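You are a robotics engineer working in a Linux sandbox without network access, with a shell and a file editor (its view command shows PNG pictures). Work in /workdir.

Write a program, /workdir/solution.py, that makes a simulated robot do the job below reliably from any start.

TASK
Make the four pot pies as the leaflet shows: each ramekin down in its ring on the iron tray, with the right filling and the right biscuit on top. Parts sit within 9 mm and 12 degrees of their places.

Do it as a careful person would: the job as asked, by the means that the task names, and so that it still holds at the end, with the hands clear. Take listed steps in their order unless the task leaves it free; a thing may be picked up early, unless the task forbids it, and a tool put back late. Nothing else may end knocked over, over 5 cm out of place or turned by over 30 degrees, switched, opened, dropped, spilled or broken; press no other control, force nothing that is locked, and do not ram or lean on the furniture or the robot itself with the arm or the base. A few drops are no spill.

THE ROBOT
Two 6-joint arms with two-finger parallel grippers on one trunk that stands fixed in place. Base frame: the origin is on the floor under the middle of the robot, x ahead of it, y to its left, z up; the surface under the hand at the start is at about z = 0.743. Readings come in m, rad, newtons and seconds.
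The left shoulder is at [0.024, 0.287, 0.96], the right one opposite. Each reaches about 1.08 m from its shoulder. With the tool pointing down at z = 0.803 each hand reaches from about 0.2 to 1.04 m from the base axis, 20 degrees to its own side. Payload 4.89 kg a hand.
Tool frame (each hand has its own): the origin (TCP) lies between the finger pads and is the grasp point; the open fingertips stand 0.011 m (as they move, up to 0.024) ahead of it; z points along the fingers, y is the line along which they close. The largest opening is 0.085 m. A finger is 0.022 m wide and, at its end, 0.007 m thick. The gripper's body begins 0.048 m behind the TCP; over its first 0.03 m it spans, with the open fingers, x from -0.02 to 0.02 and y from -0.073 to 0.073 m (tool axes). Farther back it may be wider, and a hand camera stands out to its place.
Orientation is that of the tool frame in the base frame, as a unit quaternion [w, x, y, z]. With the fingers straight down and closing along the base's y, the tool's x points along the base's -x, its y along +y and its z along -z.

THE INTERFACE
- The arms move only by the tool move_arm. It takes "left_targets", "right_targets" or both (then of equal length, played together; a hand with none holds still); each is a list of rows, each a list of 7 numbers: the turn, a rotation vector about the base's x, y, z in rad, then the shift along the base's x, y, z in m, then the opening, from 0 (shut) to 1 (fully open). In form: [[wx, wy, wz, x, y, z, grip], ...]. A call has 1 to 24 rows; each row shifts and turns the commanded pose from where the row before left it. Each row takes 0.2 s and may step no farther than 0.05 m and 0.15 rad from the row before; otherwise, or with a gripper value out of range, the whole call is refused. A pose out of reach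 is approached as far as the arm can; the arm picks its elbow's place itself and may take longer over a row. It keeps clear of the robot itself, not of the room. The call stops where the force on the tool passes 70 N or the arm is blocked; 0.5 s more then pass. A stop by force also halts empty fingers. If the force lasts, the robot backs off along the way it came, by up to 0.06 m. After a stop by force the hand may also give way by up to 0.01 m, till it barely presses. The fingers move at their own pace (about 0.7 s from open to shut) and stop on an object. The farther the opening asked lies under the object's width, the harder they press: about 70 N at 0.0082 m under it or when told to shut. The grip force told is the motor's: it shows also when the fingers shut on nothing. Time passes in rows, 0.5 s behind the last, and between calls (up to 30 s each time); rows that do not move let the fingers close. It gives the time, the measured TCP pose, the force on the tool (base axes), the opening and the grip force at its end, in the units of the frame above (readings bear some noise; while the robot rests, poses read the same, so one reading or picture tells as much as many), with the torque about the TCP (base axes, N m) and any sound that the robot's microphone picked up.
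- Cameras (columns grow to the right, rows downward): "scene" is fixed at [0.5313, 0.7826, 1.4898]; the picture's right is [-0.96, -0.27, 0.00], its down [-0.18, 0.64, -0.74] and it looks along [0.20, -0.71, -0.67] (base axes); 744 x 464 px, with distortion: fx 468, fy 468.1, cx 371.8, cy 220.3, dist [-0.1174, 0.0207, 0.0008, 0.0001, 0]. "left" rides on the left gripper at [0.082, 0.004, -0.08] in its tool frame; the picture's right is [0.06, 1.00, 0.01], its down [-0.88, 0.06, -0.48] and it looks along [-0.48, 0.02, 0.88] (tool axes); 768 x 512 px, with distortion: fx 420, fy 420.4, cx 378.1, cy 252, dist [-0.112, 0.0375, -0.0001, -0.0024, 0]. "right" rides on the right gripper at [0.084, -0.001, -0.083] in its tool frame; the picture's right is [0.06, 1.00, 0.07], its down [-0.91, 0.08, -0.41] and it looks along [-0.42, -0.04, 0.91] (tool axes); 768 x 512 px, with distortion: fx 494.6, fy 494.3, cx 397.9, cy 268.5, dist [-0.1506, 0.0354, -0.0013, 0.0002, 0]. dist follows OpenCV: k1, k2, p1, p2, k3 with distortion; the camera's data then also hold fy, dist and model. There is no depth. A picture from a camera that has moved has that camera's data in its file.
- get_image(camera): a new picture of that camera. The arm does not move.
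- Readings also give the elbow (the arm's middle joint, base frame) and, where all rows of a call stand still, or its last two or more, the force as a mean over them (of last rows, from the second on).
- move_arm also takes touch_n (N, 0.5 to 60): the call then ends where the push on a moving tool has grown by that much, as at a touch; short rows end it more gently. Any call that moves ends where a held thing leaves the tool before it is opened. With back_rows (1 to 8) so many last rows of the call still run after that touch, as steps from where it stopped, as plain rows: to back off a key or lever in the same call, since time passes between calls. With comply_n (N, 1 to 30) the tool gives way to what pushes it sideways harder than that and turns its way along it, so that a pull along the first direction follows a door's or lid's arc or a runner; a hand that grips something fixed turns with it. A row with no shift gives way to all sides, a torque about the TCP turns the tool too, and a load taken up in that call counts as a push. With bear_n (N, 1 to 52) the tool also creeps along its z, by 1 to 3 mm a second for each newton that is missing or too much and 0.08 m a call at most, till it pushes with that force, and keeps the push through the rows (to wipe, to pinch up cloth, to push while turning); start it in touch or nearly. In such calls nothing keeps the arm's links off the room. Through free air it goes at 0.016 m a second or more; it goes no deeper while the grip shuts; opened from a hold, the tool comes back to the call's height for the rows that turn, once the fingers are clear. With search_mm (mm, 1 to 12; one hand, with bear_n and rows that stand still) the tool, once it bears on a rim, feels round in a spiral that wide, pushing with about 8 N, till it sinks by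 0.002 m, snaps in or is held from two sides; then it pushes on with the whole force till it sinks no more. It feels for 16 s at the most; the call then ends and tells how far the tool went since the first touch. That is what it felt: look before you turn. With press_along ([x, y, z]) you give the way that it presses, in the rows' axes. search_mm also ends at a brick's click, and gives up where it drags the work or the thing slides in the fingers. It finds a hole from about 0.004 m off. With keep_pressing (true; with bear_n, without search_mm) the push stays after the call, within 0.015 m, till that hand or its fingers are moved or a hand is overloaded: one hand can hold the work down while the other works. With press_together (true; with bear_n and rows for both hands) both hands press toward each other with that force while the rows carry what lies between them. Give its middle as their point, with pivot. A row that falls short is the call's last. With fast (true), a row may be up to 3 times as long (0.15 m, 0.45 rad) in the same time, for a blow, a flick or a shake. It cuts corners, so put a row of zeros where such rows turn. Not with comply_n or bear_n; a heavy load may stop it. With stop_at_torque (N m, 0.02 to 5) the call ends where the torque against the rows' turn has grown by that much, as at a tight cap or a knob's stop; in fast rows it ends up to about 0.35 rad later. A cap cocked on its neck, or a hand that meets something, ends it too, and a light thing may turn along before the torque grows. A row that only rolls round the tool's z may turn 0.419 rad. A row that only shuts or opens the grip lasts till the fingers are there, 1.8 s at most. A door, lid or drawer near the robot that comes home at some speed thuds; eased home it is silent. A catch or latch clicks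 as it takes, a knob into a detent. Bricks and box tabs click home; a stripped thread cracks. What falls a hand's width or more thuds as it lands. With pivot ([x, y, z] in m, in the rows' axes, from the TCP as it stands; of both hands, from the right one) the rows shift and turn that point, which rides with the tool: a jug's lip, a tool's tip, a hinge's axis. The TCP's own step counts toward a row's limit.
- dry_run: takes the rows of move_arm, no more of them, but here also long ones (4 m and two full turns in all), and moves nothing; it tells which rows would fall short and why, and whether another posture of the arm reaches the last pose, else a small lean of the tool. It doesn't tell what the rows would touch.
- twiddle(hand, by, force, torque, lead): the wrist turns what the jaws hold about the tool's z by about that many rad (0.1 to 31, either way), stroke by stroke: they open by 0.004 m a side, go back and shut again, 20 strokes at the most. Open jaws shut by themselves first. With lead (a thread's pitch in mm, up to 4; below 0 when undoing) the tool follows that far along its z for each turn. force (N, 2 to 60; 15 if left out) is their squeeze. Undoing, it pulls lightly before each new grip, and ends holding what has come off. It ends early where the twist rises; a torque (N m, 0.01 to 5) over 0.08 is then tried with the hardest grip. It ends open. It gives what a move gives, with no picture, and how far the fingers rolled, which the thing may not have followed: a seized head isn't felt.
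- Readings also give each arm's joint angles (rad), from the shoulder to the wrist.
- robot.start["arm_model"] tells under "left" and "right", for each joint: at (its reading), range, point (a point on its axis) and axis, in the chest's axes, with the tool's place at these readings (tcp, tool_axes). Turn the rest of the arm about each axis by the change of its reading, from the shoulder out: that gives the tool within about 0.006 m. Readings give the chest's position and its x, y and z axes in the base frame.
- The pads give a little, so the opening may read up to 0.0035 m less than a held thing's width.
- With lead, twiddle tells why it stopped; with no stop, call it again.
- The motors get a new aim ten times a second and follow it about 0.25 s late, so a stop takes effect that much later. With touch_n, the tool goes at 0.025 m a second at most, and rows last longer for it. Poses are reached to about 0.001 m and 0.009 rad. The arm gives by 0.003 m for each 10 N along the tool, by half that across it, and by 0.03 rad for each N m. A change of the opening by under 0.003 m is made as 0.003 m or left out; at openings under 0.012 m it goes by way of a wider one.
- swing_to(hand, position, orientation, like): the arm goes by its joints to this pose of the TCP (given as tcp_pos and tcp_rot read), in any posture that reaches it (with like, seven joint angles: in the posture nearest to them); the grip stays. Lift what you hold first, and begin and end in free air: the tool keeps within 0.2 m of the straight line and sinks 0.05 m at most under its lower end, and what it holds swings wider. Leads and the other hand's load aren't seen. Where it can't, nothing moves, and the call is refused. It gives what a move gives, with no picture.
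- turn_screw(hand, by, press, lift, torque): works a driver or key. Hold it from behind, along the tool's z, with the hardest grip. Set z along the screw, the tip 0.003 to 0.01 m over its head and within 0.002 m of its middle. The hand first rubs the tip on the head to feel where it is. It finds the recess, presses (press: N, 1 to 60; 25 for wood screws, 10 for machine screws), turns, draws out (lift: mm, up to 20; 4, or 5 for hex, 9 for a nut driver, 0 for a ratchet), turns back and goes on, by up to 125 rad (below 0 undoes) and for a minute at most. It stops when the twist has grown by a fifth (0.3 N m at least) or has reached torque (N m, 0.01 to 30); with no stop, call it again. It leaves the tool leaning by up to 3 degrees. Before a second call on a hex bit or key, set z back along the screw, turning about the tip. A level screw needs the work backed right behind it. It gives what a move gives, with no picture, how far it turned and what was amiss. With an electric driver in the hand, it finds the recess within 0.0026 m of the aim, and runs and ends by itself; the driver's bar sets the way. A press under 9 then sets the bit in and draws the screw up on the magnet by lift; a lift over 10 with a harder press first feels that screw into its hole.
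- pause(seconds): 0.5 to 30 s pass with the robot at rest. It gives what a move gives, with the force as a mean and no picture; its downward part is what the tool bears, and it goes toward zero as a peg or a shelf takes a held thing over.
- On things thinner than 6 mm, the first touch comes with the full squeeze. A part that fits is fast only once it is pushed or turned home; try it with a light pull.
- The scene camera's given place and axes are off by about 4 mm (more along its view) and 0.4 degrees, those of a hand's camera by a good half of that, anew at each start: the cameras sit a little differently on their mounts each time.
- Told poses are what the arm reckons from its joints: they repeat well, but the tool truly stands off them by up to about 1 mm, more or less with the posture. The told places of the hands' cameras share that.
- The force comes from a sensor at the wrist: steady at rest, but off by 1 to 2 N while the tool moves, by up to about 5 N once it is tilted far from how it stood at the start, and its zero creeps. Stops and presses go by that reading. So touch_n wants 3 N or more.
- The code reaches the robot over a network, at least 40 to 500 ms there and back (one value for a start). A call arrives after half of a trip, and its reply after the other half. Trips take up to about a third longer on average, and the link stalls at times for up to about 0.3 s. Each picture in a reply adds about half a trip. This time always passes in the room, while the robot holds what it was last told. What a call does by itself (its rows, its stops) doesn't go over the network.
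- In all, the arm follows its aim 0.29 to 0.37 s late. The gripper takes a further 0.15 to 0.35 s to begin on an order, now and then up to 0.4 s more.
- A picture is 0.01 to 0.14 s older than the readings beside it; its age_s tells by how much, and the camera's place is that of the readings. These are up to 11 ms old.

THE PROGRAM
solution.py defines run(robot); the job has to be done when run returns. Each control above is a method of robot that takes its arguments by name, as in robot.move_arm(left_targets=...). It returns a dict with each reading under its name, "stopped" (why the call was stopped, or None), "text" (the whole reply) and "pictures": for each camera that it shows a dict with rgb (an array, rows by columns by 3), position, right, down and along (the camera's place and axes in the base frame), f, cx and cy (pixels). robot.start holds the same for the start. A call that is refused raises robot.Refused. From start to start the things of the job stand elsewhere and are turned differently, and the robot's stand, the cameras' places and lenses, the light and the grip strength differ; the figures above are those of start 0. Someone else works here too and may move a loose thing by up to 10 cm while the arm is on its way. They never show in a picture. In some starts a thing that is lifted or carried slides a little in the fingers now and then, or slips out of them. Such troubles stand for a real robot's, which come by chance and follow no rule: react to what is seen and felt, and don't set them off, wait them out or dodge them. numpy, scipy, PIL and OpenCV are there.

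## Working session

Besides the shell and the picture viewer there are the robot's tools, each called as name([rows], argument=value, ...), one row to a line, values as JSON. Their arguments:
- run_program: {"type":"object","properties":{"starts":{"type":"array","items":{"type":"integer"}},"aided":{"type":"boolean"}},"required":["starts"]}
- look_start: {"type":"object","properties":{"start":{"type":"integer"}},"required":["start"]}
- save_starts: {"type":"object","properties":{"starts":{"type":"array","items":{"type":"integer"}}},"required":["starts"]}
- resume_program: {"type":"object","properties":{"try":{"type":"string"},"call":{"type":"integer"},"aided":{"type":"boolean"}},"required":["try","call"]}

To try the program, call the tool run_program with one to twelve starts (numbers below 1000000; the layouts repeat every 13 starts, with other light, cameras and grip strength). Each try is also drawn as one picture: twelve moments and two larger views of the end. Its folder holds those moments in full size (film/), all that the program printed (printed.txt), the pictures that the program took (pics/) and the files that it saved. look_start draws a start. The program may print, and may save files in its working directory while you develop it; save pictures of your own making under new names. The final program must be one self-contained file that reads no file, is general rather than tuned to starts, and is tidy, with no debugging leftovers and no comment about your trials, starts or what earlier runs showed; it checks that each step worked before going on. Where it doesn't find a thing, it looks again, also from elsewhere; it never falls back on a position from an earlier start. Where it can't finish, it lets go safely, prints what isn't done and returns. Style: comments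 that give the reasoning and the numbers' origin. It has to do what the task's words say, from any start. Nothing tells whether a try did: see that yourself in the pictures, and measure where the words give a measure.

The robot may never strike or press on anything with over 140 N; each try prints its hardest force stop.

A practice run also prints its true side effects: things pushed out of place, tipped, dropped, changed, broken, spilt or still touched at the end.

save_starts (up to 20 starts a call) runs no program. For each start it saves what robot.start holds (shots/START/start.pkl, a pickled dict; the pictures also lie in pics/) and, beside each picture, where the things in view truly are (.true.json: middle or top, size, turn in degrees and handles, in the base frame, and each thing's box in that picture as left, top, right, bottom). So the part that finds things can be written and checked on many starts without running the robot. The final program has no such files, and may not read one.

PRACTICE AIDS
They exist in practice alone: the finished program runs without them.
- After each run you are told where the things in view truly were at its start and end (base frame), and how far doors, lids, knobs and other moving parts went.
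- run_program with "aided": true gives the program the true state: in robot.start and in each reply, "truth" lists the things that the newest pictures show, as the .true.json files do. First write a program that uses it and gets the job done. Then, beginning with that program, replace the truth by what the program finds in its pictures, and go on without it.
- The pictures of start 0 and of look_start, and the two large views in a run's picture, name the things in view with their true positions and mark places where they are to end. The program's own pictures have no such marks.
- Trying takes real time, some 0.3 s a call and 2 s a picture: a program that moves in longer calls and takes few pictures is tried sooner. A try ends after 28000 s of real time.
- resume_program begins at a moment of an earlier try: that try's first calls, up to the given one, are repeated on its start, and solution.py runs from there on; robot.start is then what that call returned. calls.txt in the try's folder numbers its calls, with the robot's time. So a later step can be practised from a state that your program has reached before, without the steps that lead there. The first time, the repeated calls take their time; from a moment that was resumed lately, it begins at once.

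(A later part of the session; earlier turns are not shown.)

```bash
cd /workdir && cat src/20_kit.py src/22_find.py
```

```text
# ---------------------------------------------------------------- the kit

# Sizes are those of the kit with 74 mm ramekins, measured in hand camera pictures.
# A kit is larger or smaller as a whole; its scale is taken from the tray.
OUTLINE_POINTS = 70


class Grip(NamedTuple):
    """A way to hold a part, in the part's own axes."""
    line: float  # heading of the line along which the fingers close
    middle: tuple  # between the pads
    width: float
    cant: float = 0.0  # lean of the gripped faces


@dataclass(eq=False)
class Shape:
    """What all things of one sort have in common. A part's origin is the middle of its top."""
    edges: np.ndarray
    radius: float = 0.0
    height: float = 0.0
    grips: tuple = ()
    period: float = None  # the turn after which it looks the same again; None if it is round

    @property
    def outline(self):
        return self.edges[:OUTLINE_POINTS, 0, :2]


def top_edges(*outlines):
    """An edge model from level outlines, the widest first, each with its depth under the top."""
    return np.concatenate([trace(at_height(outline, -depth), OUTLINE_POINTS) for outline, depth in outlines])


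def heart_outline():
    """Two lobes and a point along -y, about the middle of the smallest circle round it."""
    right = np.r_[[[0.0, -0.0285]], arc((0.012, 0.0073), 0.0141, -0.705, 2.59)]
    return np.r_[right, right[-2::-1] * [-1, 1]]


def star_outline():
    """Five rounded points, one of them along +y."""
    notch = 0.0163 * heading(0.3 * np.pi)[:2]
    point = np.r_[[notch], arc((0.0, 0.0225), 0.004, 0.5, np.pi - 0.5)]
    return np.concatenate([moved(point, placement(turn=0.4 * np.pi * k * UP))[:, :2] for k in range(5)] + [[notch]])


def tray_edges():
    """The outline of the plate, halfway up its side, and of the two handle bars."""
    corner = 0.0306
    plate = np.concatenate([arc((TRAY_HALF - corner) * signs, corner, k * np.pi / 2, (k + 1) * np.pi / 2)
                            for k, signs in enumerate([(1, 1), (-1, 1), (-1, -1), (1, -1)])])
    bars = [trace([[x, -0.025, 0.0205], [x, 0.025, 0.0205]], 6) for x in (-0.1452, -0.1382, 0.1382, 0.1452)]
    return np.concatenate([trace(at_height(np.r_[plate, plate[:1]], 0.0018), 140)] + bars)


# A ramekin is nearly as wide as the open hand, so it is held by its wall, which tapers by 4 degrees.
RAMEKIN = Shape(top_edges((circle(0.0369), 0.0006), (circle(0.0338), 0.0006)), 0.0371, 0.0413,
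                (Grip(0, (0.0344, 0), 0.005, 0.07),))
FILLING = Shape(top_edges((circle(0.02725), 0.0013)), 0.0275, 0.0273, (Grip(0, (0, 0), 0.055),))
ROUND = Shape(top_edges((circle(0.0267), 0.0037), (circle(0.0249), 0)), 0.0268, 0.0186, (Grip(0, (0, 0), 0.0533),))
# Each of these grips has one pad on a straight side or on two points, so the biscuit can't swivel.
HEART = Shape(top_edges((heart_outline(), 0)), 0.0285, 0.0186,
              (Grip(-0.705, (-0.005, 0.0014), 0.0473), Grip(0.705, (0.005, 0.0014), 0.0473),
               Grip(np.pi / 2, (0, -0.0036), 0.0505)), 2 * np.pi)
STAR = Shape(top_edges((star_outline(), 0)), 0.028, 0.0186, (Grip(np.pi / 2, (0, 0.003), 0.049),), 0.4 * np.pi)
SHAPES = {"white ramekin": RAMEKIN, "red ramekin": RAMEKIN, "blue ramekin": RAMEKIN,
          "gravy filling": FILLING, "vegetable filling": FILLING,
          "round biscuit": ROUND, "heart biscuit": HEART, "star biscuit": STAR}

RAMEKIN_FLOOR = 0.005
TRAY_FLOOR = 0.005
BOARD_THICKNESS = 0.008
# The tray's origin is the middle of its underside, and its x runs through the handles. The rings
# are listed as the leaflet shows them from above: back left, back right, front left, front right.
TRAY_HALF = np.array([0.11235, 0.10465])
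TRAY = Shape(tray_edges(), period=np.pi)
RINGS = np.array([[x, y, TRAY_FLOOR] for y in (0.0496, -0.0496) for x in (-0.0523, 0.0523)])

WELL_SEEN = 0.7  # share of an outline; true ones reach 0.8 to 1, chance ones about 0.6


@dataclass(eq=False)
class Thing:
    """A part, the tray or the leaflet, at a place."""
    shape: Shape
    scale: float
    frame: np.ndarray
    name: str = None
    support: float = 0.0  # share of its outline that the pictures bear out

    @property
    def position(self):
        return self.frame[:3, 3]

    @property
    def foot(self):
        return self.at([0, 0, -self.shape.height])

    @property
    def yaw(self):
        return np.arctan2(self.frame[1, 0] - self.frame[0, 1], self.frame[0, 0] + self.frame[1, 1])

    @property
    def slant(self):
        return np.arccos(min(1.0, self.frame[2, 2]))

    @property
    def radius(self):
        return self.shape.radius * self.scale

    @property
    def height(self):
        return self.shape.height * self.scale

    def at(self, points):
        return moved(np.asarray(points) * self.scale, self.frame)

    def edges(self):
        return self.at(self.shape.edges)

    def hull(self):
        """Points round its top and its foot."""
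        return self.at(np.concatenate([at_height(self.shape.outline[::2], z) for z in (0, -self.shape.height)]))

    def disc(self, inner, outer):
        """Points spread over its top, between two shares of its radius."""
        return self.at(np.concatenate([arc((0, 0), share * self.shape.radius, share, share + 2 * np.pi)
                                       for share in np.linspace(inner, outer, 12)]))

    def moved_by(self, frame):
        return replace(self, frame=frame @ self.frame)

    def levelled(self):
        return replace(self, frame=placement(self.position, self.yaw * UP))

    def turned(self, angle):
        return replace(self, frame=self.frame @ placement(turn=angle * UP))

    def facing(self, yaw):
        """The same thing with its axes named so that its yaw comes nearest to this one."""
        period = self.shape.period
        return self.turned(round((yaw - self.yaw) / period) * period if period else yaw - self.yaw)

    def nudged(self, change):
        """Shifted, turned (both in its own axes) and grown by seven small numbers."""
        return replace(self, frame=self.frame @ placement(change[:3], change[3:6]), scale=self.scale * (1 + change[6]))

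    def fitted(self, views, span, rise=0.003, lean=0.05, growth=0.0):
        """Moved by up to about span, so that its outline lies on the pictures' edges.

        The other numbers say how far off its height, its slant and its size may be.
        """
        doubt = [2 * span, 2 * span, rise, lean, lean, 0.2 if self.shape.period else 0.0, growth]
        change, support = fit_edges(views, lambda change: [self.nudged(change).edges()] * len(views), doubt, span)
        return replace(self.nudged(change), support=support)

    def seen_by(self, views):
        """The views that show more than half of its outline, nearest first."""
        return sorted((view for view in views if view.sees(self.edges()[:, 0]).mean() > 0.55),
                      key=lambda view: apart(view.position, self.position))


def best_seen(things):
    """The thing whose outline fits best; None if none fits well."""
    return max((thing for thing in things if thing.support > WELL_SEEN), key=lambda thing: thing.support, default=None)


# ---------------------------------------------------------------- finding the kit

# The table in front of the robot, as far as the arms can work on it or touch things on it.
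WORK_AREA = np.array([[0.5, -0.8], [1.25, 0.8]])
ROUGH_TABLE_Z = 0.743  # from the robot's data, good to a centimetre or so
CELL = 0.00125  # of the top views: about one pixel of a picture taken from survey height


def top_views(views, grid, grey=False):
    """Each picture as it looks on a level grid: the block of cells that it reaches, its log
    colours there, and which of those cells are in view."""
    coarse = 8  # projecting every eighth point and interpolating is as exact and much faster
    rows, columns = (np.arange(0, n, coarse) + (coarse - 1) / 2 for n in grid.shape[:2])
    points = (grid[0, 0] + rows[:, None, None] * (grid[1, 0] - grid[0, 0])
              + columns[:, None] * (grid[0, 1] - grid[0, 0]))
    between_points = np.s_[coarse // 2:-coarse // 2, coarse // 2:-coarse // 2]
    for view in views:
        left, top, width, height = cv2.boundingRect(view.sees(points).astype(np.uint8))
        if width:
            pixels = view.project(points[top:top + height, left:left + width]).astype(np.float32)
            block = np.s_[top * coarse:(top + height) * coarse, left * coarse:(left + width) * coarse]
            seen = np.zeros(grid[block].shape[:2], np.uint8)
            pixels = cv2.resize(pixels, None, fx=coarse, fy=coarse)[:seen.shape[0], :seen.shape[1]]
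            seen[between_points] = sample(view.clear, pixels, cv2.INTER_NEAREST)[between_points]
            yield block, sample(view.grey if grey else view.log, pixels), seen


def peaks(score, floor, spacing, most):
    """Indices of the highest local maxima of a map that lie above floor."""
    tops = np.argwhere((score == ndimage.maximum_filter(score, spacing)) & (score > floor))
    return sorted(map(tuple, tops), key=lambda index: -score[index])[:most]


def edge_field(views, grid):
    """Edge directions on a level plane, averaged over the views.

    Directions are kept as doubled angles, so that dark-to-light and light-to-dark agree, and
    strength saturates, so that a pale biscuit on pale wood counts like anything else. Edges
    that lie at another height fall on other cells in each view and average out.
    """
    total = np.zeros(grid.shape[:2] + (2,), np.float32)
    count = np.zeros(grid.shape[:2], np.float32)
    for block, image, seen in top_views(views, grid):
        gx, gy = cv2.Sobel(image, -1, 0, 1), cv2.Sobel(image, -1, 1, 0)
        xx, yy, xy = (np.einsum("ijk,ijk->ij", *pair) for pair in ((gx, gx), (gy, gy), (gx, gy)))
        grain = 4 * np.median((xx + yy)[::3, ::3]) + 0.005
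        total[block] += np.dstack([xx - yy, 2 * xy]) * (seen / (xx + yy + grain))[..., None]
        count[block] += seen
    return total / np.maximum(count, 1)[..., None]


def outline_score(directions, edges):
    """For each cell, how well an outline centred there runs along the edges (at most 1)."""
    cells = np.round(edges[:, 0, :2] / CELL).astype(int)
    half = np.abs(cells).max() + 2
    dx, dy, _ = (edges[:, 1] - edges[:, 0]).T
    across = 2 * np.arctan2(dx, -dy)
    kernel = np.zeros((2 * half + 1, 2 * half + 1, 2), np.float32)
    np.add.at(kernel, tuple(cells.T + half), np.c_[np.cos(across), np.sin(across)] / len(edges))
    kernel = cv2.GaussianBlur(kernel, (0, 0), 0.6)
    return sum(cv2.filter2D(directions[..., k], -1, kernel[..., k], borderType=cv2.BORDER_CONSTANT)
               for k in range(2))


def name_in(view, part):
    """Tell a part by its outline and colours; None if the colours fit no part of that outline.

    Colours are compared only within the picture, which cancels both the light and the camera's
    cast. Each limit lies about halfway between what the sorts of parts measure.
    """
    points = part.disc(0.1, 0.45 if part.shape.period else 0.8)
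    points = points[view.sees(points)]
    if len(points) < 200:
        return None
    face = view.colours(points)
    lightness = np.median(face[:, 0]) - np.percentile(view.log[::8, ::8, 0], 85)
    if part.shape is RAMEKIN:
        # Ramekins are white inside, with their colour on the rim. The tray's rings have
        # much the same outline, but are black.
        redness = (np.median(view.colours(part.disc(0.94, 0.965)), 0) - np.median(face, 0)) @ [1, 0, -1]
        colour = "red" if redness > 0.28 else "blue" if redness < -0.13 else "white"
        return f"{colour} ramekin" if lightness > -1.0 else None
    ramp = np.c_[points[:, :2] - part.position[:2], np.ones(len(points))]
    red, green, _ = (face - ramp @ np.linalg.lstsq(ramp, face, rcond=None)[0]).T  # without shadows
    pale, usual, carrot = np.percentile(red - green, [4, 50, 94])
    dark, middle, light = np.percentile(green, [10, 50, 90])
    if part.shape is FILLING:
        return ("vegetable filling" if carrot - usual > 0.24 else
                "gravy filling" if light - middle > 0.17 and usual - pale > 0.05 else None)
    plain = light - dark < 0.2 and carrot - pale < 0.08 and lightness > -0.5
    return next(name for name in SHAPES if SHAPES[name] is part.shape) if plain else None


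def identified(part, views):
    """The part under the name that most of the views give it."""
    votes = [name_in(view, part) for view in views]
    return replace(part, name=max(votes, key=votes.count))


def find_parts(views, scale, area, floors):
    """All parts that stand in the area on one of these heights."""
    found, fields = [], {}
    for shape, floor in itertools.product(dict.fromkeys(SHAPES.values()), floors):
        z = floor + shape.height * scale
        grid = ground_grid(area, z, CELL)
        if z not in fields:
            fields[z] = edge_field(views, grid)
        score, yaws = np.zeros((2,) + grid.shape[:2], np.float32)
        # Steps of 8 degrees leave a point of the star at most 2 mm off.
        for yaw in np.arange(0, shape.period, np.radians(8)) if shape.period else [0.0]:
            turned = outline_score(fields[z], moved(shape.edges * scale, placement(turn=yaw * UP)))
            yaws[turned > score] = yaw
            score = np.maximum(score, turned)
        for index in peaks(score, 0.18, 15, 10):
            part = Thing(shape, scale, placement(grid[index], yaws[index] * UP))
            near = part.seen_by(views)[:8]
            if len(near) >= 2:
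                found.append(identified(part.fitted(near, 0.002), near))
    parts = []
    while best := best_seen(part for part in found if part.name):
        parts.append(best)
        found = [part for part in found if np.linalg.norm(part.position - best.position) > best.radius]
    return parts


def align_views(views, tray):
    """Let the tray's outline, seen from many sides, fix what the finger pads leave open:
    each camera's turn about the TCP. Gives the tray and each side's further mount error."""
    def mounts(change):
        return {"left": np.r_[0, 0, 0, change[7:10]], "right": np.r_[0, 0, 0, change[10:]]}

    def model(change):
        return [view.as_if_corrected(tray.nudged(change).edges(), mounts(change)[view.side]) for view in near]

    near = tray.seen_by(views)
    change, support = fit_edges(near, model, [0.01, 0.01, 0.02, 0, 0, 0.1, 0.04] + [0.005] * 6, 0.015)
    return replace(tray.nudged(change), support=support), mounts(change)


def find_tray(views):
    """The tray is a dark patch on a lighter ground whose outline fits.

    Gives what align_views gives, or None if there is no tray.
    """
    cell = 0.005
    grid = ground_grid(WORK_AREA, ROUGH_TABLE_Z, cell)
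    light, count = np.zeros((2,) + grid.shape[:2])
    for block, image, seen in top_views(views, grid):
        light[block] += image.max(2) * seen
        count[block] += seen
    light /= np.maximum(count, 1)
    light[count == 0] = np.median(light[count > 0])
    darker = ndimage.gaussian_filter(light, 0.14 / cell) - ndimage.gaussian_filter(light, 0.06 / cell)
    guesses = []
    for index, yaw in itertools.product(peaks(darker, 0.05, 20, 4), np.radians(np.arange(0, 180, 18))):
        tray = Thing(TRAY, 1.03, placement(grid[index], yaw * UP))
        if nearest := tray.seen_by(views)[:1]:  # one view only, since they don't agree closely yet
            for span in (0.035, 0.005):
                tray = tray.fitted(nearest, span, rise=0, lean=0, growth=0.05)
            if tray.support > WELL_SEEN and tray.seen_by(views):
                guesses.append(align_views(views, tray))
    # The plate is nearly square, so it takes all the views to tell it from one a quarter turn off.
    return max(guesses, key=lambda guess: guess[0].support, default=None)
```

```bash
cd /workdir && cat src/30_arm.py src/40_plan.py
```

```text
# ---------------------------------------------------------------- the arms

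# A pose is [x, y, z, yaw, bank, tilt]. With all angles zero the fingers point down and close
# along y. Tilt turns about the closing line and swings the fingers towards the yaw's heading.
FINGERS_DOWN = placement(turn=(0, np.pi, 0))

# From the arm model in the robot's data.
SHOULDER = np.array([0.06, 0.42, 0.96])
UPPER_ARM, FOREARM, WRIST_OFFSET, WRIST_LINK, HAND_LENGTH = 0.425, 0.392, 0.134, 0.1, 0.242
ROLL_LIMIT = 3.054
MAX_ROWS = 24
ROW_SHIFT, ROW_TURN = 0.045, 0.14  # a little under what a row may do

# Balls (x, y, z, radius) in the tool frame, sized from the scene camera's pictures: the
# gripper's body and flange, the finger links, the camera with its bracket, the cable box.
HAND_BALLS = np.array([[0, 0, -0.09, 0.042], [0, 0, -0.13, 0.045], [0, 0, -0.17, 0.045], [0, 0, -0.21, 0.05],
                       [0, 0.05, -0.07, 0.025], [0, -0.05, -0.07, 0.025],
                       [0.084, 0, -0.097, 0.026], [0.055, 0, -0.12, 0.025], [-0.042, 0, -0.1, 0.02]])
LINK_RADIUS = 0.06


class Setback(Exception):
    """A step didn't work, but can be tried again."""


class Stuck(Exception):
    """The job can't be finished."""


def tool_frame(pose):
    return (placement(pose[:3], pose[3] * UP) @ placement(turn=(pose[4], 0, 0))
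            @ placement(turn=(0, -pose[5], 0)) @ FINGERS_DOWN)


def raised(pose, height):
    return np.r_[pose[:3] + height * UP, pose[3:]]


def with_radius(points, radius):
    return np.c_[points, np.full(len(points), radius)]


class Arm:
    """One arm with its gripper and hand camera."""

    def __init__(self, robot, side):
        self.robot, self.side = robot, side
        self.sign = 1 if side == "left" else -1
        self.shoulder = SHOULDER * [1, self.sign, 1]
        # Short of the table, above the tallest bottle, and out of the other arm's way.
        self.rest = np.array([0.5, 0.52 * self.sign, 1.15, 0, 0, 0])
        self.mount = np.zeros(6)
        self.asked_opening = MAX_OPENING
        self.load = None  # the part in the fingers, placed in the tool frame
        self.note(robot.start)

    def note(self, reply):
        w, x, y, z = reply[f"{self.side}_tcp_rot"]
        self.tool = placement(reply[f"{self.side}_tcp_pos"], Rotation.from_quat([x, y, z, w]).as_rotvec())
        self.pose = self.pose_of(self.tool)
        self.opening = reply[f"{self.side}_grip_width"]
        self.squeeze = reply[f"{self.side}_gripper_force"]

    def bearing(self, tool):
        """Heading of the upright plane in which the upper arm and the forearm work."""
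        x, y, _ = tool[:3, 3] - HAND_LENGTH * tool[:3, 2] - self.shoulder
        return np.arctan2(y, x) + self.sign * np.arcsin(min(1.0, WRIST_OFFSET / np.hypot(x, y)))

    def pose_of(self, tool):
        """The yaw is counted from the arm's bearing, so going evenly from one pose to
        another never takes the last joint through its stop."""
        yaw, bank, tilt = Rotation.from_matrix((tool @ FINGERS_DOWN)[:3, :3]).as_euler("ZXY") * [1, 1, -1]
        bearing = self.bearing(tool)
        return np.r_[tool[:3, 3], bearing + wrap(yaw - bearing), bank, tilt]

    def posture(self, pose):
        """The joints from elbow to wrist, the reach to spare, and the last joint's angle."""
        tool = tool_frame(pose)
        tool_x, tool_y, tool_z, tcp = tool[:3].T
        bearing = self.bearing(tool)
        ahead, across = heading(bearing), heading(bearing + np.pi / 2)
        link = (tool_z @ ahead) * UP - tool_z[2] * ahead
        link /= np.linalg.norm(link)
        wrist = tcp - HAND_LENGTH * tool_z
        knee = wrist - WRIST_LINK * link
        span = knee + self.sign * WRIST_OFFSET * across - self.shoulder
        length = np.linalg.norm(span)
        fold = (UPPER_ARM ** 2 + length ** 2 - FOREARM ** 2) / (2 * UPPER_ARM * length)
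        rise = np.arcsin(span[2] / length) + np.arccos(min(1.0, fold))
        elbow = self.shoulder + UPPER_ARM * (np.cos(rise) * ahead + np.sin(rise) * UP)
        roll = np.arctan2(-tool_y @ link, -tool_x @ link)
        return np.array([elbow, self.shoulder + span, knee, wrist]), UPPER_ARM + FOREARM - length, roll

    def within_reach(self, pose, spare=0.008):
        """The pose, drawn in towards the shoulder as far as it has to be."""
        pose = np.array(pose, float)
        for _ in range(5):
            lack = spare - self.posture(pose)[1]
            if lack < 0.0005:
                break
            pose[:3] -= lack * heading(self.bearing(tool_frame(pose)))
        return pose

    def balls(self, pose, opening):
        """Balls that stand for the forearm, the hand and its load."""
        tool, joints = tool_frame(pose), self.posture(pose)[0]
        points = finger_boxes(opening).reshape(-1, 3)
        if self.load:
            points = np.r_[points, self.load.hull()]
        links = np.r_[np.linspace(joints[0], joints[1], 9), np.linspace(joints[1:3], joints[2:], 3).reshape(-1, 3)]
        return np.r_[with_radius(moved(points, tool), 0.0), with_radius(links, LINK_RADIUS),
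                     np.c_[moved(HAND_BALLS[:, :3], tool), HAND_BALLS[:, 3]]]

    def play(self, rows, **options):
        """Run rows of [turn, shift]; gives the reason for a stop, or None."""
        rows = [[*map(float, row), float(self.asked_opening / MAX_OPENING)] for row in rows]
        for first in range(0, len(rows), MAX_ROWS):
            reply = self.robot.move_arm(**{f"{self.side}_targets": rows[first:first + MAX_ROWS]}, **options)
            self.note(reply)
            if reply["stopped"]:
                return reply["stopped"]
        return None

    def follow(self, poses, step=ROW_SHIFT, **options):
        """Go through the poses at up to step metres a row; gives the reason for a stop, or None."""
        path = [self.pose]
        for pose in poses:
            leg = pose - path[-1]
            # Summing the three angles errs on the safe side.
            count = int(max(np.linalg.norm(leg[:3]) / step, np.abs(leg[3:]).sum() / ROW_TURN)) + 1
            path += list(np.linspace(path[-1], pose, count + 1)[1:])
        rows = [np.r_[Rotation.from_matrix(tool_frame(b)[:3, :3] @ tool_frame(a)[:3, :3].T).as_rotvec(), (b - a)[:3]]
                for a, b in zip(path, path[1:])]
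        return self.play(rows + [np.zeros(6)], **options)  # the still row lets the arm catch up

    def set_opening(self, opening):
        self.asked_opening = np.clip(opening, 0, MAX_OPENING)
        self.play(np.zeros((2, 6)))

    def picture(self):
        return self.robot.get_image(camera=self.side)["pictures"][self.side]

    def look(self):
        view = View(self.picture(), self.side, self.tool, self.opening)
        view.correct(self.mount)
        return view


# ---------------------------------------------------------------- planning

# What stands on the table is kept as upright posts (x, y, top, radius). Since nothing
# overhangs, going straight up is always safe.
ROUTE_MARGIN = 0.012  # covers a part that has slid in the fingers, and the arm's lag in bends
HOVER = 0.05  # over a grip: from here the camera has the whole part in the middle of its picture
FINGER_ROOM = 0.016  # opening beyond a part's width; parts are seen to about 2 mm


def gaps(balls, posts):
    """How far each ball is beside each post, and how far above it."""
    beside = np.hypot(balls[:, :1] - posts[:, 0], balls[:, 1:2] - posts[:, 1]) - balls[:, 3:] - posts[:, 3]
    return beside, balls[:, 2:3] - balls[:, 3:] - posts[:, 2]


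def route(arm, goal, posts, shunned=()):
    """Poses that lead to the goal: up, across and down.

    The way stays low, so that a part that slips out falls only a few centimetres.
    It bends round tall things, and round the shunned places, where that is worth it.
    """
    shift = goal - arm.pose
    shares = np.linspace(0, 1, int(max(apart(goal, arm.pose) / 0.025, np.abs(shift[3:]).sum() / ROW_TURN)) + 2)
    sideways = np.r_[-shift[1], shift[0], 0, 0, 0, 0]

    def lift(pose):
        beside, above = gaps(arm.balls(pose, arm.asked_opening), posts)
        return np.max(ROUTE_MARGIN - above[beside < ROUTE_MARGIN], initial=0.0)

    def bent(bulge):
        poses = arm.pose + np.outer(shares, shift) + bulge * np.outer(np.sin(np.pi * shares), sideways)
        for _ in range(4):  # a raised hand reaches less far, and may then be over something else
            poses = np.array([arm.within_reach(pose) for pose in poses])
            lifts = ndimage.maximum_filter1d([lift(pose) for pose in poses], 3)
            if lifts.max() < 0.001:
                break
            z = poses[:, 2] + lifts
            poses[:, 2] = np.minimum(np.maximum.accumulate(z), np.maximum.accumulate(z[::-1])[::-1])  # no dips
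        # Naming the two corners twice makes the hand stop there instead of cutting them.
        return np.array([arm.pose, poses[0], *poses, poses[-1], goal])

    def cost(poses):
        legs = np.diff(poses[:, :3], axis=0) * [1, 1, 3 if arm.load else 1]
        return np.linalg.norm(legs, axis=1).sum() + sum(
            0.05 for pose in poses for place in shunned if apart(pose, place) < 0.05)

    return min(map(bent, (0, 0.15, -0.15, 0.35, -0.35)), key=cost)[1:]


class Plan(NamedTuple):
    """How to take a part to a goal. The axes of both are named so that one hold fits both."""
    cost: float
    arm: Arm
    part: Thing
    goal: Thing
    hold: np.ndarray  # the tool's frame in the part's
    width: float


def hold_for(part, grip, flip, tilt, depth):
    """The tool's frame in the part's, for fingers that reach about depth under its top."""
    across = placement(np.r_[grip.middle, 0] * part.scale, (grip.line - np.pi / 2) * UP)
    # A tilted pad dips one corner. It is set higher and farther forward, which
    # keeps that corner off the ground and the patch that touches in the middle.
    tip = np.array([PAD_HALF_WIDTH * np.sin(tilt), 0, 0.007 * abs(np.sin(tilt)) - depth])
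    return (across @ placement(turn=(-grip.cant, 0, 0)) @ placement(turn=flip * UP) @ placement(tip, (0, -tilt, 0))
            @ FINGERS_DOWN @ placement((0, 0, -tip_ahead(grip.width * part.scale))))


def strain(arm, pose, opening, posts):
    """How awkward it is to work at a pose: zero with room all round, infinite if it can't be done."""
    _, spare, roll = arm.posture(raised(pose, HOVER))
    # Farther than 0.3 m across the middle, the hand would come near the resting one.
    if spare < 0.012 or abs(roll) > ROLL_LIMIT - 0.2 or pose[1] * arm.sign < -0.3:
        return np.inf
    room = np.maximum(*gaps(arm.balls(pose, opening), posts)).min(0)
    if room.min() < 0.002:
        return np.inf
    return (np.maximum(0, 1 - room / 0.02) ** 2).sum() + 0.1 * max(0, 1 - spare / 0.04)


def plan_move(arms, part, goal, posts_there, posts_at_goal, depth):
    """The least awkward way for one of the arms to take the part to the goal; None if there is none."""
    def choices(thing, arm, hold, opening, posts):
        """A round thing can be taken from any side, another from those from which it looks the same."""
        for angle in np.arange(0, 2 * np.pi - 0.01, thing.shape.period or np.radians(15)):
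            turned = thing.turned(angle)
            pose = arm.pose_of(turned.frame @ hold)
            if (cost := strain(arm, pose, opening, posts)) < np.inf:
                yield cost, pose[3], turned

    best = None
    # Tilting the hand by 30 degrees adds 0.11 m to its reach, but upright it grips best.
    for tilt in np.radians([0, -10, 10, -20, 20, -30, 30, -38]):
        if best and best.cost < abs(tilt):
            break
        for arm, grip, flip in itertools.product(arms, part.shape.grips, (0, np.pi)):
            hold, width = hold_for(part, grip, flip, tilt, depth), grip.width * part.scale
            picks = list(choices(part.levelled(), arm, hold, width + FINGER_ROOM, posts_there))
            places = choices(goal, arm, hold, width + FINGER_ROOM, posts_at_goal) if picks else ()
            for (pick_cost, pick_yaw, taken), (place_cost, place_yaw, left) in itertools.product(picks, places):
                cost = pick_cost + place_cost + abs(tilt) + 0.02 * abs(place_yaw - pick_yaw)
                cost += 0.005 * abs(pick_yaw - arm.pose[3]) + 0.05 * np.linalg.norm(arm.pose[:3] - part.position)
                if not best or cost < best.cost:
                    best = Plan(cost, arm, taken, left, hold, width)
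    return best
```

```bash
cd /workdir && cat src/50_table.py src/60_job.py
```

```text
# ---------------------------------------------------------------- what is where

TALLEST = 0.28  # a sauce bottle, with some to spare
# How far under a part's top the fingers reach: half a ramekin's wall, and as little of
# the food as holds it well, since the fingers can't follow it into the ramekin.
RAMEKIN_DEPTH, FOOD_DEPTH = 0.019, 0.010
RIM_CLEARANCE = 0.0045  # of the fingertips when they let go of food; a tilt takes up to 2.5 mm of it


def sits_at(part, goal):
    """The task allows 9 mm and 12 degrees; what the cameras may be off by is taken away from that.

    A ramekin that rests on its ring's rim leans by only 6 degrees, so it gets a closer limit.
    """
    return (part.name == goal.name and apart(part.position, goal.position) < 0.007
            and abs(part.position[2] - goal.position[2]) < 0.006
            and abs(wrap(part.facing(goal.yaw).yaw - goal.yaw)) < np.radians(9)
            and part.slant < np.radians(4 if part.shape is RAMEKIN else 9))


class Table:
    """What the cameras have found on the table, and what the leaflet asks for."""

    def __init__(self):
        self.tray = self.leaflet = self.tall = None
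        self.parts, self.recipe = [], []

    @property
    def z(self):
        return self.tray.position[2]

    def goals(self):
        """Each part as it is to sit in the end."""
        floors = RINGS.copy()
        for ring, name, turn in self.recipe:
            shape, scale = SHAPES[name], self.tray.scale
            top = (floors[ring] + shape.height * UP) * scale
            floors[ring, 2] += RAMEKIN_FLOOR if shape is RAMEKIN else shape.height
            yield Thing(shape, scale, self.tray.frame @ placement(top, turn * UP), name)

    def open_goals(self):
        return [goal for goal in self.goals() if not any(sits_at(part, goal) for part in self.parts)]

    def loose(self):
        return [part for part in self.parts if not any(sits_at(part, goal) for goal in self.goals())]

    def lacks_parts(self):
        return bool(Counter(goal.name for goal in self.goals()) - Counter(part.name for part in self.parts))

    def stack_at(self, place):
        return [part for part in self.parts if apart(part.position, place) < 0.015]

    def add(self, found):
        """Take in those of the parts that aren't known yet."""
        self.parts += [part for part in found if not any(
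            known.shape is part.shape and np.linalg.norm(known.position - part.position) < 0.015
            for known in self.parts)]

    def renew(self, tray, views):
        """Start afresh from a survey. Only what can't be seen again is kept: pies already filled."""
        loose = self.loose()
        self.parts = [part.moved_by(tray.frame @ np.linalg.inv(self.tray.frame))
                      for filling in self.parts if filling.shape is FILLING and filling not in loose
                      for part in self.stack_at(filling.position)]
        self.tray = tray
        self.add(find_parts(views, tray.scale, WORK_AREA, [self.z, self.z + BOARD_THICKNESS]))
        points, score = solid_points(views, self.z)
        self.leaflet = find_leaflet(views, points[score > SURE], self.z)
        self.tall = tall_things(points, score, self.z)

    def posts(self, floor, without=(), wary=True):
        """Everything as posts, with one so wide that it stands for a floor at the given height.

        A thin neck or a clear cap may go unseen, so when wary, strange things count as 0.1 m taller.
        """
        posts = [[0, 0, floor, 10]]
        posts += [[*part.position[:2], part.hull()[:, 2].max(), part.radius] for part in self.parts if part not in without]
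        handles = self.tray.at(list(itertools.product((-0.14, -0.122, 0.122, 0.14), np.linspace(-0.035, 0.035, 5), [0.024])))
        sheet, tall = np.zeros((0, 3)), self.tall
        if self.leaflet:
            sheet = self.leaflet.at(list(itertools.product(np.linspace(-0.5, 0.5, 12), np.linspace(0, SHEET_HEIGHT, 6))))
            tall = tall[cKDTree(sheet).query(tall)[0] > 0.04]
        if wary:
            tall = tall + np.outer(np.clip(self.z + TALLEST - tall[:, 2], 0, 0.1), UP)
        # Of a bottle only the cap may have been seen, so it is taken to be 35 mm wider all round.
        return np.r_[posts, with_radius(handles, 0.01), with_radius(sheet + 0.01 * UP, 0.02),
                     with_radius(tall + 0.015 * UP, 0.035)]

    def route_posts(self):
        """Loose parts may have been moved meanwhile, so the floor is as high as the highest of them."""
        if not self.tray:
            return np.array([[0, 0, ROUGH_TABLE_Z + TALLEST + 0.02, 10]])
        return self.posts(max([self.z + 0.03] + [part.position[2] for part in self.loose()]))

    def free_spots(self):
        """Places to put a part down for a while. Between things that stand on the table, there is table."""
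        known = [part.position for part in self.parts] + list(self.tray.at(1.6 * RINGS))
        known += [self.leaflet.position] if self.leaflet else []
        spots = ground_grid(WORK_AREA, self.z, 0.03).reshape(-1, 3)
        spots = spots[Delaunay(np.array(known)[:, :2]).find_simplex(spots[:, :2]) >= 0]
        room = 0.05  # a ramekin's radius and a finger
        off_tray = np.abs(moved(spots, np.linalg.inv(self.tray.frame))[:, :2]) > TRAY_HALF * self.tray.scale + room
        clear = gaps(with_radius(spots, room), self.posts(self.z)[1:])[0] > 0
        return spots[off_tray.any(1) & clear.all(1)]

    def plan(self, arms, part, goal):
        """How one arm takes the part to where it is let go over the goal; None if neither can."""
        stack = self.stack_at(goal.position)
        usual = RAMEKIN_DEPTH if part.shape is RAMEKIN else FOOD_DEPTH
        # Half the depth is for a part that hardly stands out, such as a biscuit on a pie.
        for depth, wary in ((usual, True), (usual, False), (usual / 2, False)):
            drop = max([0] + [base.position[2] + RIM_CLEARANCE + depth - goal.position[2]
                              for base in stack if base.shape is RAMEKIN and base is not part])
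            plan = plan_move(arms, part, goal.moved_by(placement(drop * UP)),
                             self.posts(self.z, [part], wary), self.posts(self.z, [part, *stack], wary), depth)
            if plan:
                return plan
        return None

    def plan_relay(self, arms, part, goal):
        """How to take the part to a free spot from which it can go on to the goal; None if there is no way."""
        spots = sorted(self.free_spots(), key=lambda spot: max(apart(spot, arm.shoulder) for arm in arms))
        for spot, yaw in itertools.product(spots[:30:3], (goal.yaw, part.yaw)):
            # The spot may be on the board. If it isn't, the part drops by the board's thickness.
            between = replace(part, frame=placement(spot + (BOARD_THICKNESS + part.height) * UP, yaw * UP))
            if (plan := self.plan(arms, part, between)) and self.plan(arms, between, goal):
                return plan
        return None


# ---------------------------------------------------------------- the job

MAX_SURVEYS = 4
MAX_MOVES = 45  # twelve parts, relays, and a good many second tries
PLACE_HOVER = 0.035  # over where a part is let go: a filling then clears the rim by 2 cm


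def survey_poses(arm, offset):
    """Two rows of views over the arm's half of the table, with the camera looking nearly straight down.

    For the far row the hand is turned round, which puts the camera 0.16 m farther out.
    """
    row = (offset + 0.1 * np.arange(7)) * arm.sign
    near = [[0.72, y, 1.17, 0, 0, np.radians(-12)] for y in row]
    far = [[0.88, y, 1.16, arm.bearing(tool_frame([0.88, y, 1.16, 0, 0, 0])) - arm.sign * (ROLL_LIMIT - 0.17),
            0, np.radians(-25)] for y in row[::-1]]
    return [arm.within_reach(pose, 0.02) for pose in near + far]


def confirmed(part, view):
    """The part as this view shows it; None if it isn't there, or is something else."""
    seen = best_seen([part.fitted([view], 0.006), part.fitted([view], 0.003)])
    return seen if seen and name_in(view, seen) == part.name else None


def grip_food(arm, part, width):
    """Close until the food is held with a few newtons, well under the 7 N that dent it.

    A biscuit pushes back by about 5 N for each millimetre, a filling by 0.5 N.
    """
    first, more = (0.0045, 0.0012) if part.shape is FILLING else (0.0008, 0.0005)
    for opening in width - first - more * np.arange(6):
        arm.set_opening(opening)
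        if arm.squeeze > 2.0:
            return
        arm.set_opening(opening + 0.004)  # the gripper makes no step under 3 mm


def holds(arm):
    """On a ramekin the jaws are told to shut, and then show their force even when they are empty."""
    return arm.squeeze > 0.7 and arm.opening > 0.002


def find_load(arm, view):
    """The held part as the view shows it, which may have slid or swivelled between the pads."""
    def slid(x, z, angle):
        return arm.load.moved_by(arm.tool @ placement((x, 0, z), (0, angle, 0))).fitted([view], 0.006, lean=0.1, rise=0.0005 if soft else 0.003, growth=0.03 * soft)

    soft = arm.load.shape is not RAMEKIN
    slides = [(0, 0, 0)] if soft else itertools.product((0, -0.008, 0.008), (0, 0.007), (0, -0.25, 0.25))
    return best_seen(slid(*slide) for slide in slides) if holds(arm) else None


class Cook:
    """Does the job, with one arm at a time."""

    def __init__(self, robot):
        self.arms = [Arm(robot, "left"), Arm(robot, "right")]
        self.arm = self.arms[1]  # the one that may be over the table
        self.table = Table()
        self.surveys = 0
        self.tray_in_doubt = False
        self.taken_at = None  # the pose in which the held part was gripped

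    def go(self, arm, pose, all_the_way=True):
        """Bring the arm to the pose, or else only as far down towards it as is safe in any case."""
        if arm is not self.arm:  # the arms don't avoid each other
            self.go(self.arm, self.arm.rest)
            self.arm = arm
        # Food that slipped into the wrong ramekin could not be fished out again.
        shunned = [part.position for part in self.table.parts if arm.load and apart(part.position, pose) > 0.03
                   and part.shape is RAMEKIN]
        poses = route(arm, pose, self.table.route_posts(), shunned)
        if stop := arm.follow(poses if all_the_way else poses[:-1], 0.025 if arm.load else ROW_SHIFT):
            raise Setback(f"the {arm.side} arm stopped on its way: {stop}")

    def look_from(self, arm, position, yaw, tilt):
        arm.asked_opening = MAX_OPENING
        self.go(arm, arm.within_reach([*position, yaw, 0, tilt]), all_the_way=False)
        return arm.look()

    def nearest_arm(self, place):
        return min(self.arms, key=lambda arm: apart(arm.shoulder, place))

    def survey(self):
        """Look over the whole table, each time from other places."""
        if self.surveys == MAX_SURVEYS:
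            raise Stuck("the tray or the leaflet can't be found")
        offset = 0.05 - 0.025 * self.surveys
        self.surveys += 1
        views = []
        for arm in self.arms:
            arm.asked_opening = MAX_OPENING
            pictures, own = [], []
            for pose in survey_poses(arm, offset):
                self.go(arm, pose, all_the_way=False)
                pictures.append(arm.picture())
                own.append(View(pictures[-1], arm.side, arm.tool, arm.opening))
            arm.mount = calibrate_mount(pictures, arm.side, own[0].tool, arm.opening)
            for view in own:
                view.correct(arm.mount)
            views += own
        if found := find_tray(views):
            tray, mounts = found
            for arm in self.arms:
                arm.mount = arm.mount + mounts[arm.side]
            for view in views:
                view.correct(mounts[view.side])
            # The tray is the same after a half turn. Its front is the side that faces the robot.
            self.table.renew(tray.facing(self.table.tray.yaw if self.table.tray else -np.pi / 2), views)
        self.tray_in_doubt = not found

    def read(self):
        """Read the leaflet from close by, from at least two sides since the fingers hide some of it."""
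        leaflet, views = self.table.leaflet, []
        middle, yaw = leaflet.at([0, SHEET_HEIGHT / 2]), leaflet.yaw + np.pi / 2
        for back, right in ((0.2, 0), (0.2, 0.11), (0.2, -0.08), (0.26, 0.05), (0.16, 0.06), (0.16, -0.03)):
            position = middle - back * heading(yaw) + right * heading(leaflet.yaw) + back * UP
            views.append(self.look_from(self.nearest_arm(middle), position, yaw, np.radians(28)))
            leaflet = leaflet.fitted(views, 0.005, lean=0.02, growth=0.02)
            if len(views) > 1 and (recipe := read_leaflet(views, leaflet)):
                return recipe
        raise Stuck("the leaflet can't be read")

    def look_around(self, place):
        """Find the parts within 0.16 m of a place, also those that lie on the tray or on other parts."""
        arm, table = self.nearest_arm(place), self.table
        above = np.r_[place[:2], table.z + 0.24]
        yaw = arm.bearing(tool_frame([*above, 0, 0, 0]))
        views = [self.look_from(arm, above + 0.06 * heading(yaw + turn), yaw, np.radians(-10))
                 for turn in np.arange(4) * np.pi / 2]
        for view in views:
            view.hide(table.leaflet.edges()[:, 0])
        floors = table.z + np.array([0, BOARD_THICKNESS, 0.018, 0.028, 0.038, 0.048])
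        table.add(find_parts(views, table.tray.scale, [place[:2] - 0.16, place[:2] + 0.16], floors))

    def take(self, plan, known):
        """Grip the part where it is now."""
        arm = plan.arm
        arm.asked_opening = min(plan.width + FINGER_ROOM, MAX_OPENING)
        self.go(arm, raised(arm.pose_of(plan.part.frame @ plan.hold), HOVER))
        self.table.parts.remove(known)
        part = confirmed(known.facing(plan.part.yaw), arm.look())
        if not part:
            raise Setback(f"the {known.name} isn't where it was")
        self.taken_at = arm.pose_of(part.levelled().frame @ plan.hold)
        if arm.follow([raised(self.taken_at, 0.035)]) or arm.follow([self.taken_at], 0.004, touch_n=5):
            raise Setback(f"the fingers met something at the {part.name}")
        if part.shape is RAMEKIN:
            arm.set_opening(0)
        else:
            grip_food(arm, part, plan.width)
        if not holds(arm):
            raise Setback(f"the fingers missed the {part.name}")
        arm.load = part.moved_by(np.linalg.inv(arm.tool))
        if part.shape is not RAMEKIN:
            arm.load = arm.load.moved_by(np.diag([1, arm.opening / plan.width, 1, 1]))

    def aim(self, goal, view):
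        """The goal, corrected by how this view shows the ramekin or the tray that it rests on."""
        table = self.table
        if min(apart(goal.position, ring) for ring in table.tray.at(RINGS)) > 0.015:
            return goal  # only a free spot
        if goal.shape is RAMEKIN:
            for part in table.parts:
                view.hide(part.hull())
            base = table.tray.fitted([view], 0.003, rise=0, lean=0)
            correction = base.frame @ np.linalg.inv(table.tray.frame)
        else:
            rim = next(part for part in table.stack_at(goal.position) if part.shape is RAMEKIN)
            base = rim.fitted([view], 0.003, rise=0, lean=0)
            correction = placement((base.position - goal.position) * [1, 1, 0])
        if base.support < 0.6:
            self.tray_in_doubt = True
            raise Setback(f"the place for the {goal.name} isn't where it was")
        return goal.moved_by(correction)

    def put(self, plan):
        """Carry the held part to its goal, put it down there and see where it has come to sit."""
        arm = plan.arm
        planned = arm.pose_of(plan.goal.frame @ plan.hold)
        self.go(arm, raised(planned, PLACE_HOVER))
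        view = arm.look()
        held = find_load(arm, view)
        if not held:
            raise Setback(f"the {plan.part.name} isn't in the fingers as it was gripped")
        view.hide(held.hull())
        goal = self.aim(plan.goal, view)
        turn = placement(turn=wrap(goal.yaw - held.yaw) * UP)
        pose = arm.pose_of(placement(goal.foot) @ turn @ placement(-held.foot) @ arm.tool)
        if held.shape is not RAMEKIN:
            pose[2] = planned[2]  # what counts is the fingertips' height over the rim
        self.set_down(pose)
        resting = next((open_goal for open_goal in self.table.open_goals() if open_goal.name == goal.name
                        and apart(open_goal.position, goal.position) < 0.015), goal)
        part = confirmed(goal.moved_by(placement((resting.position - goal.position) * UP)), arm.look())
        if not part:
            raise Setback(f"the {goal.name} isn't where it was put")
        self.table.add([part])

    def set_down(self, pose):
        """Lower the held part to the pose, a ramekin until it bears, then let go and rise."""
        arm = self.arm
        stop = arm.follow([np.r_[pose[:2], arm.pose[2], pose[3:]], raised(pose, 0.016)], 0.01)
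        if not stop and arm.load.shape is RAMEKIN:
            arm.follow([raised(pose, -BOARD_THICKNESS - 0.004)], 0.002, touch_n=4)
        elif not stop:
            arm.follow([pose], 0.003, touch_n=4)
        self.let_go()

    def let_go(self):
        arm = self.arm
        arm.set_opening(arm.opening + 0.012)
        arm.load = None
        arm.follow([arm.within_reach(raised(arm.pose, HOVER))], 0.02)

    def put_back(self):
        """Empty the hand after a setback. What it still holds goes back where it came from."""
        if self.arm.load and holds(self.arm):
            with contextlib.suppress(Setback):  # it slipped out on the way
                self.go(self.arm, raised(self.taken_at, PLACE_HOVER))
                return self.set_down(self.taken_at)
        return self.let_go()

    def fetch(self, goal):
        """Bring a part to the goal, or at least to where the other arm can take it on."""
        parts = sorted((part for part in self.table.loose() if part.name == goal.name),
                       key=lambda part: apart(part.position, goal.position))
        if not parts:
            raise Stuck(f"no {goal.name} can be found")
        for planner, part in itertools.product((self.table.plan, self.table.plan_relay), parts):
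            if plan := planner(self.arms, part, goal):
                self.take(plan, part)
                return self.put(plan)
        raise Stuck(f"no {goal.name} can be reached")

    def make_pies(self):
        table = self.table
        while not table.leaflet:
            self.survey()
        table.recipe = self.read()
        for _ in range(MAX_MOVES):
            while self.tray_in_doubt or table.lacks_parts() and self.surveys < MAX_SURVEYS:
                self.survey()
            if not table.open_goals():
                # A last look: biscuits that still sit right vouch for what is under them.
                table.parts = [part for part in table.parts if "biscuit" not in part.name]
                self.look_around(table.tray.position)
                if not table.open_goals():
                    return
                continue
            try:
                self.fetch(table.open_goals()[0])
            except Setback as setback:
                print(f"Looking again, because {setback}.")
                self.put_back()
                self.look_around(self.arm.pose)
        raise Stuck("too many steps have gone wrong")


def run(robot):
    cook = Cook(robot)
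    try:
        cook.make_pies()
        print("The four pies are made.")
    except (Stuck, Setback, robot.Refused) as reason:
        left = ", ".join(goal.name for goal in cook.table.open_goals()) or "all parts"
        print(f"Not finished, because {reason}. Not in place: {left}.")
    with contextlib.suppress(Setback, robot.Refused):
        if cook.arm.load:
            cook.put_back()
        cook.go(cook.arm, cook.arm.rest)
```

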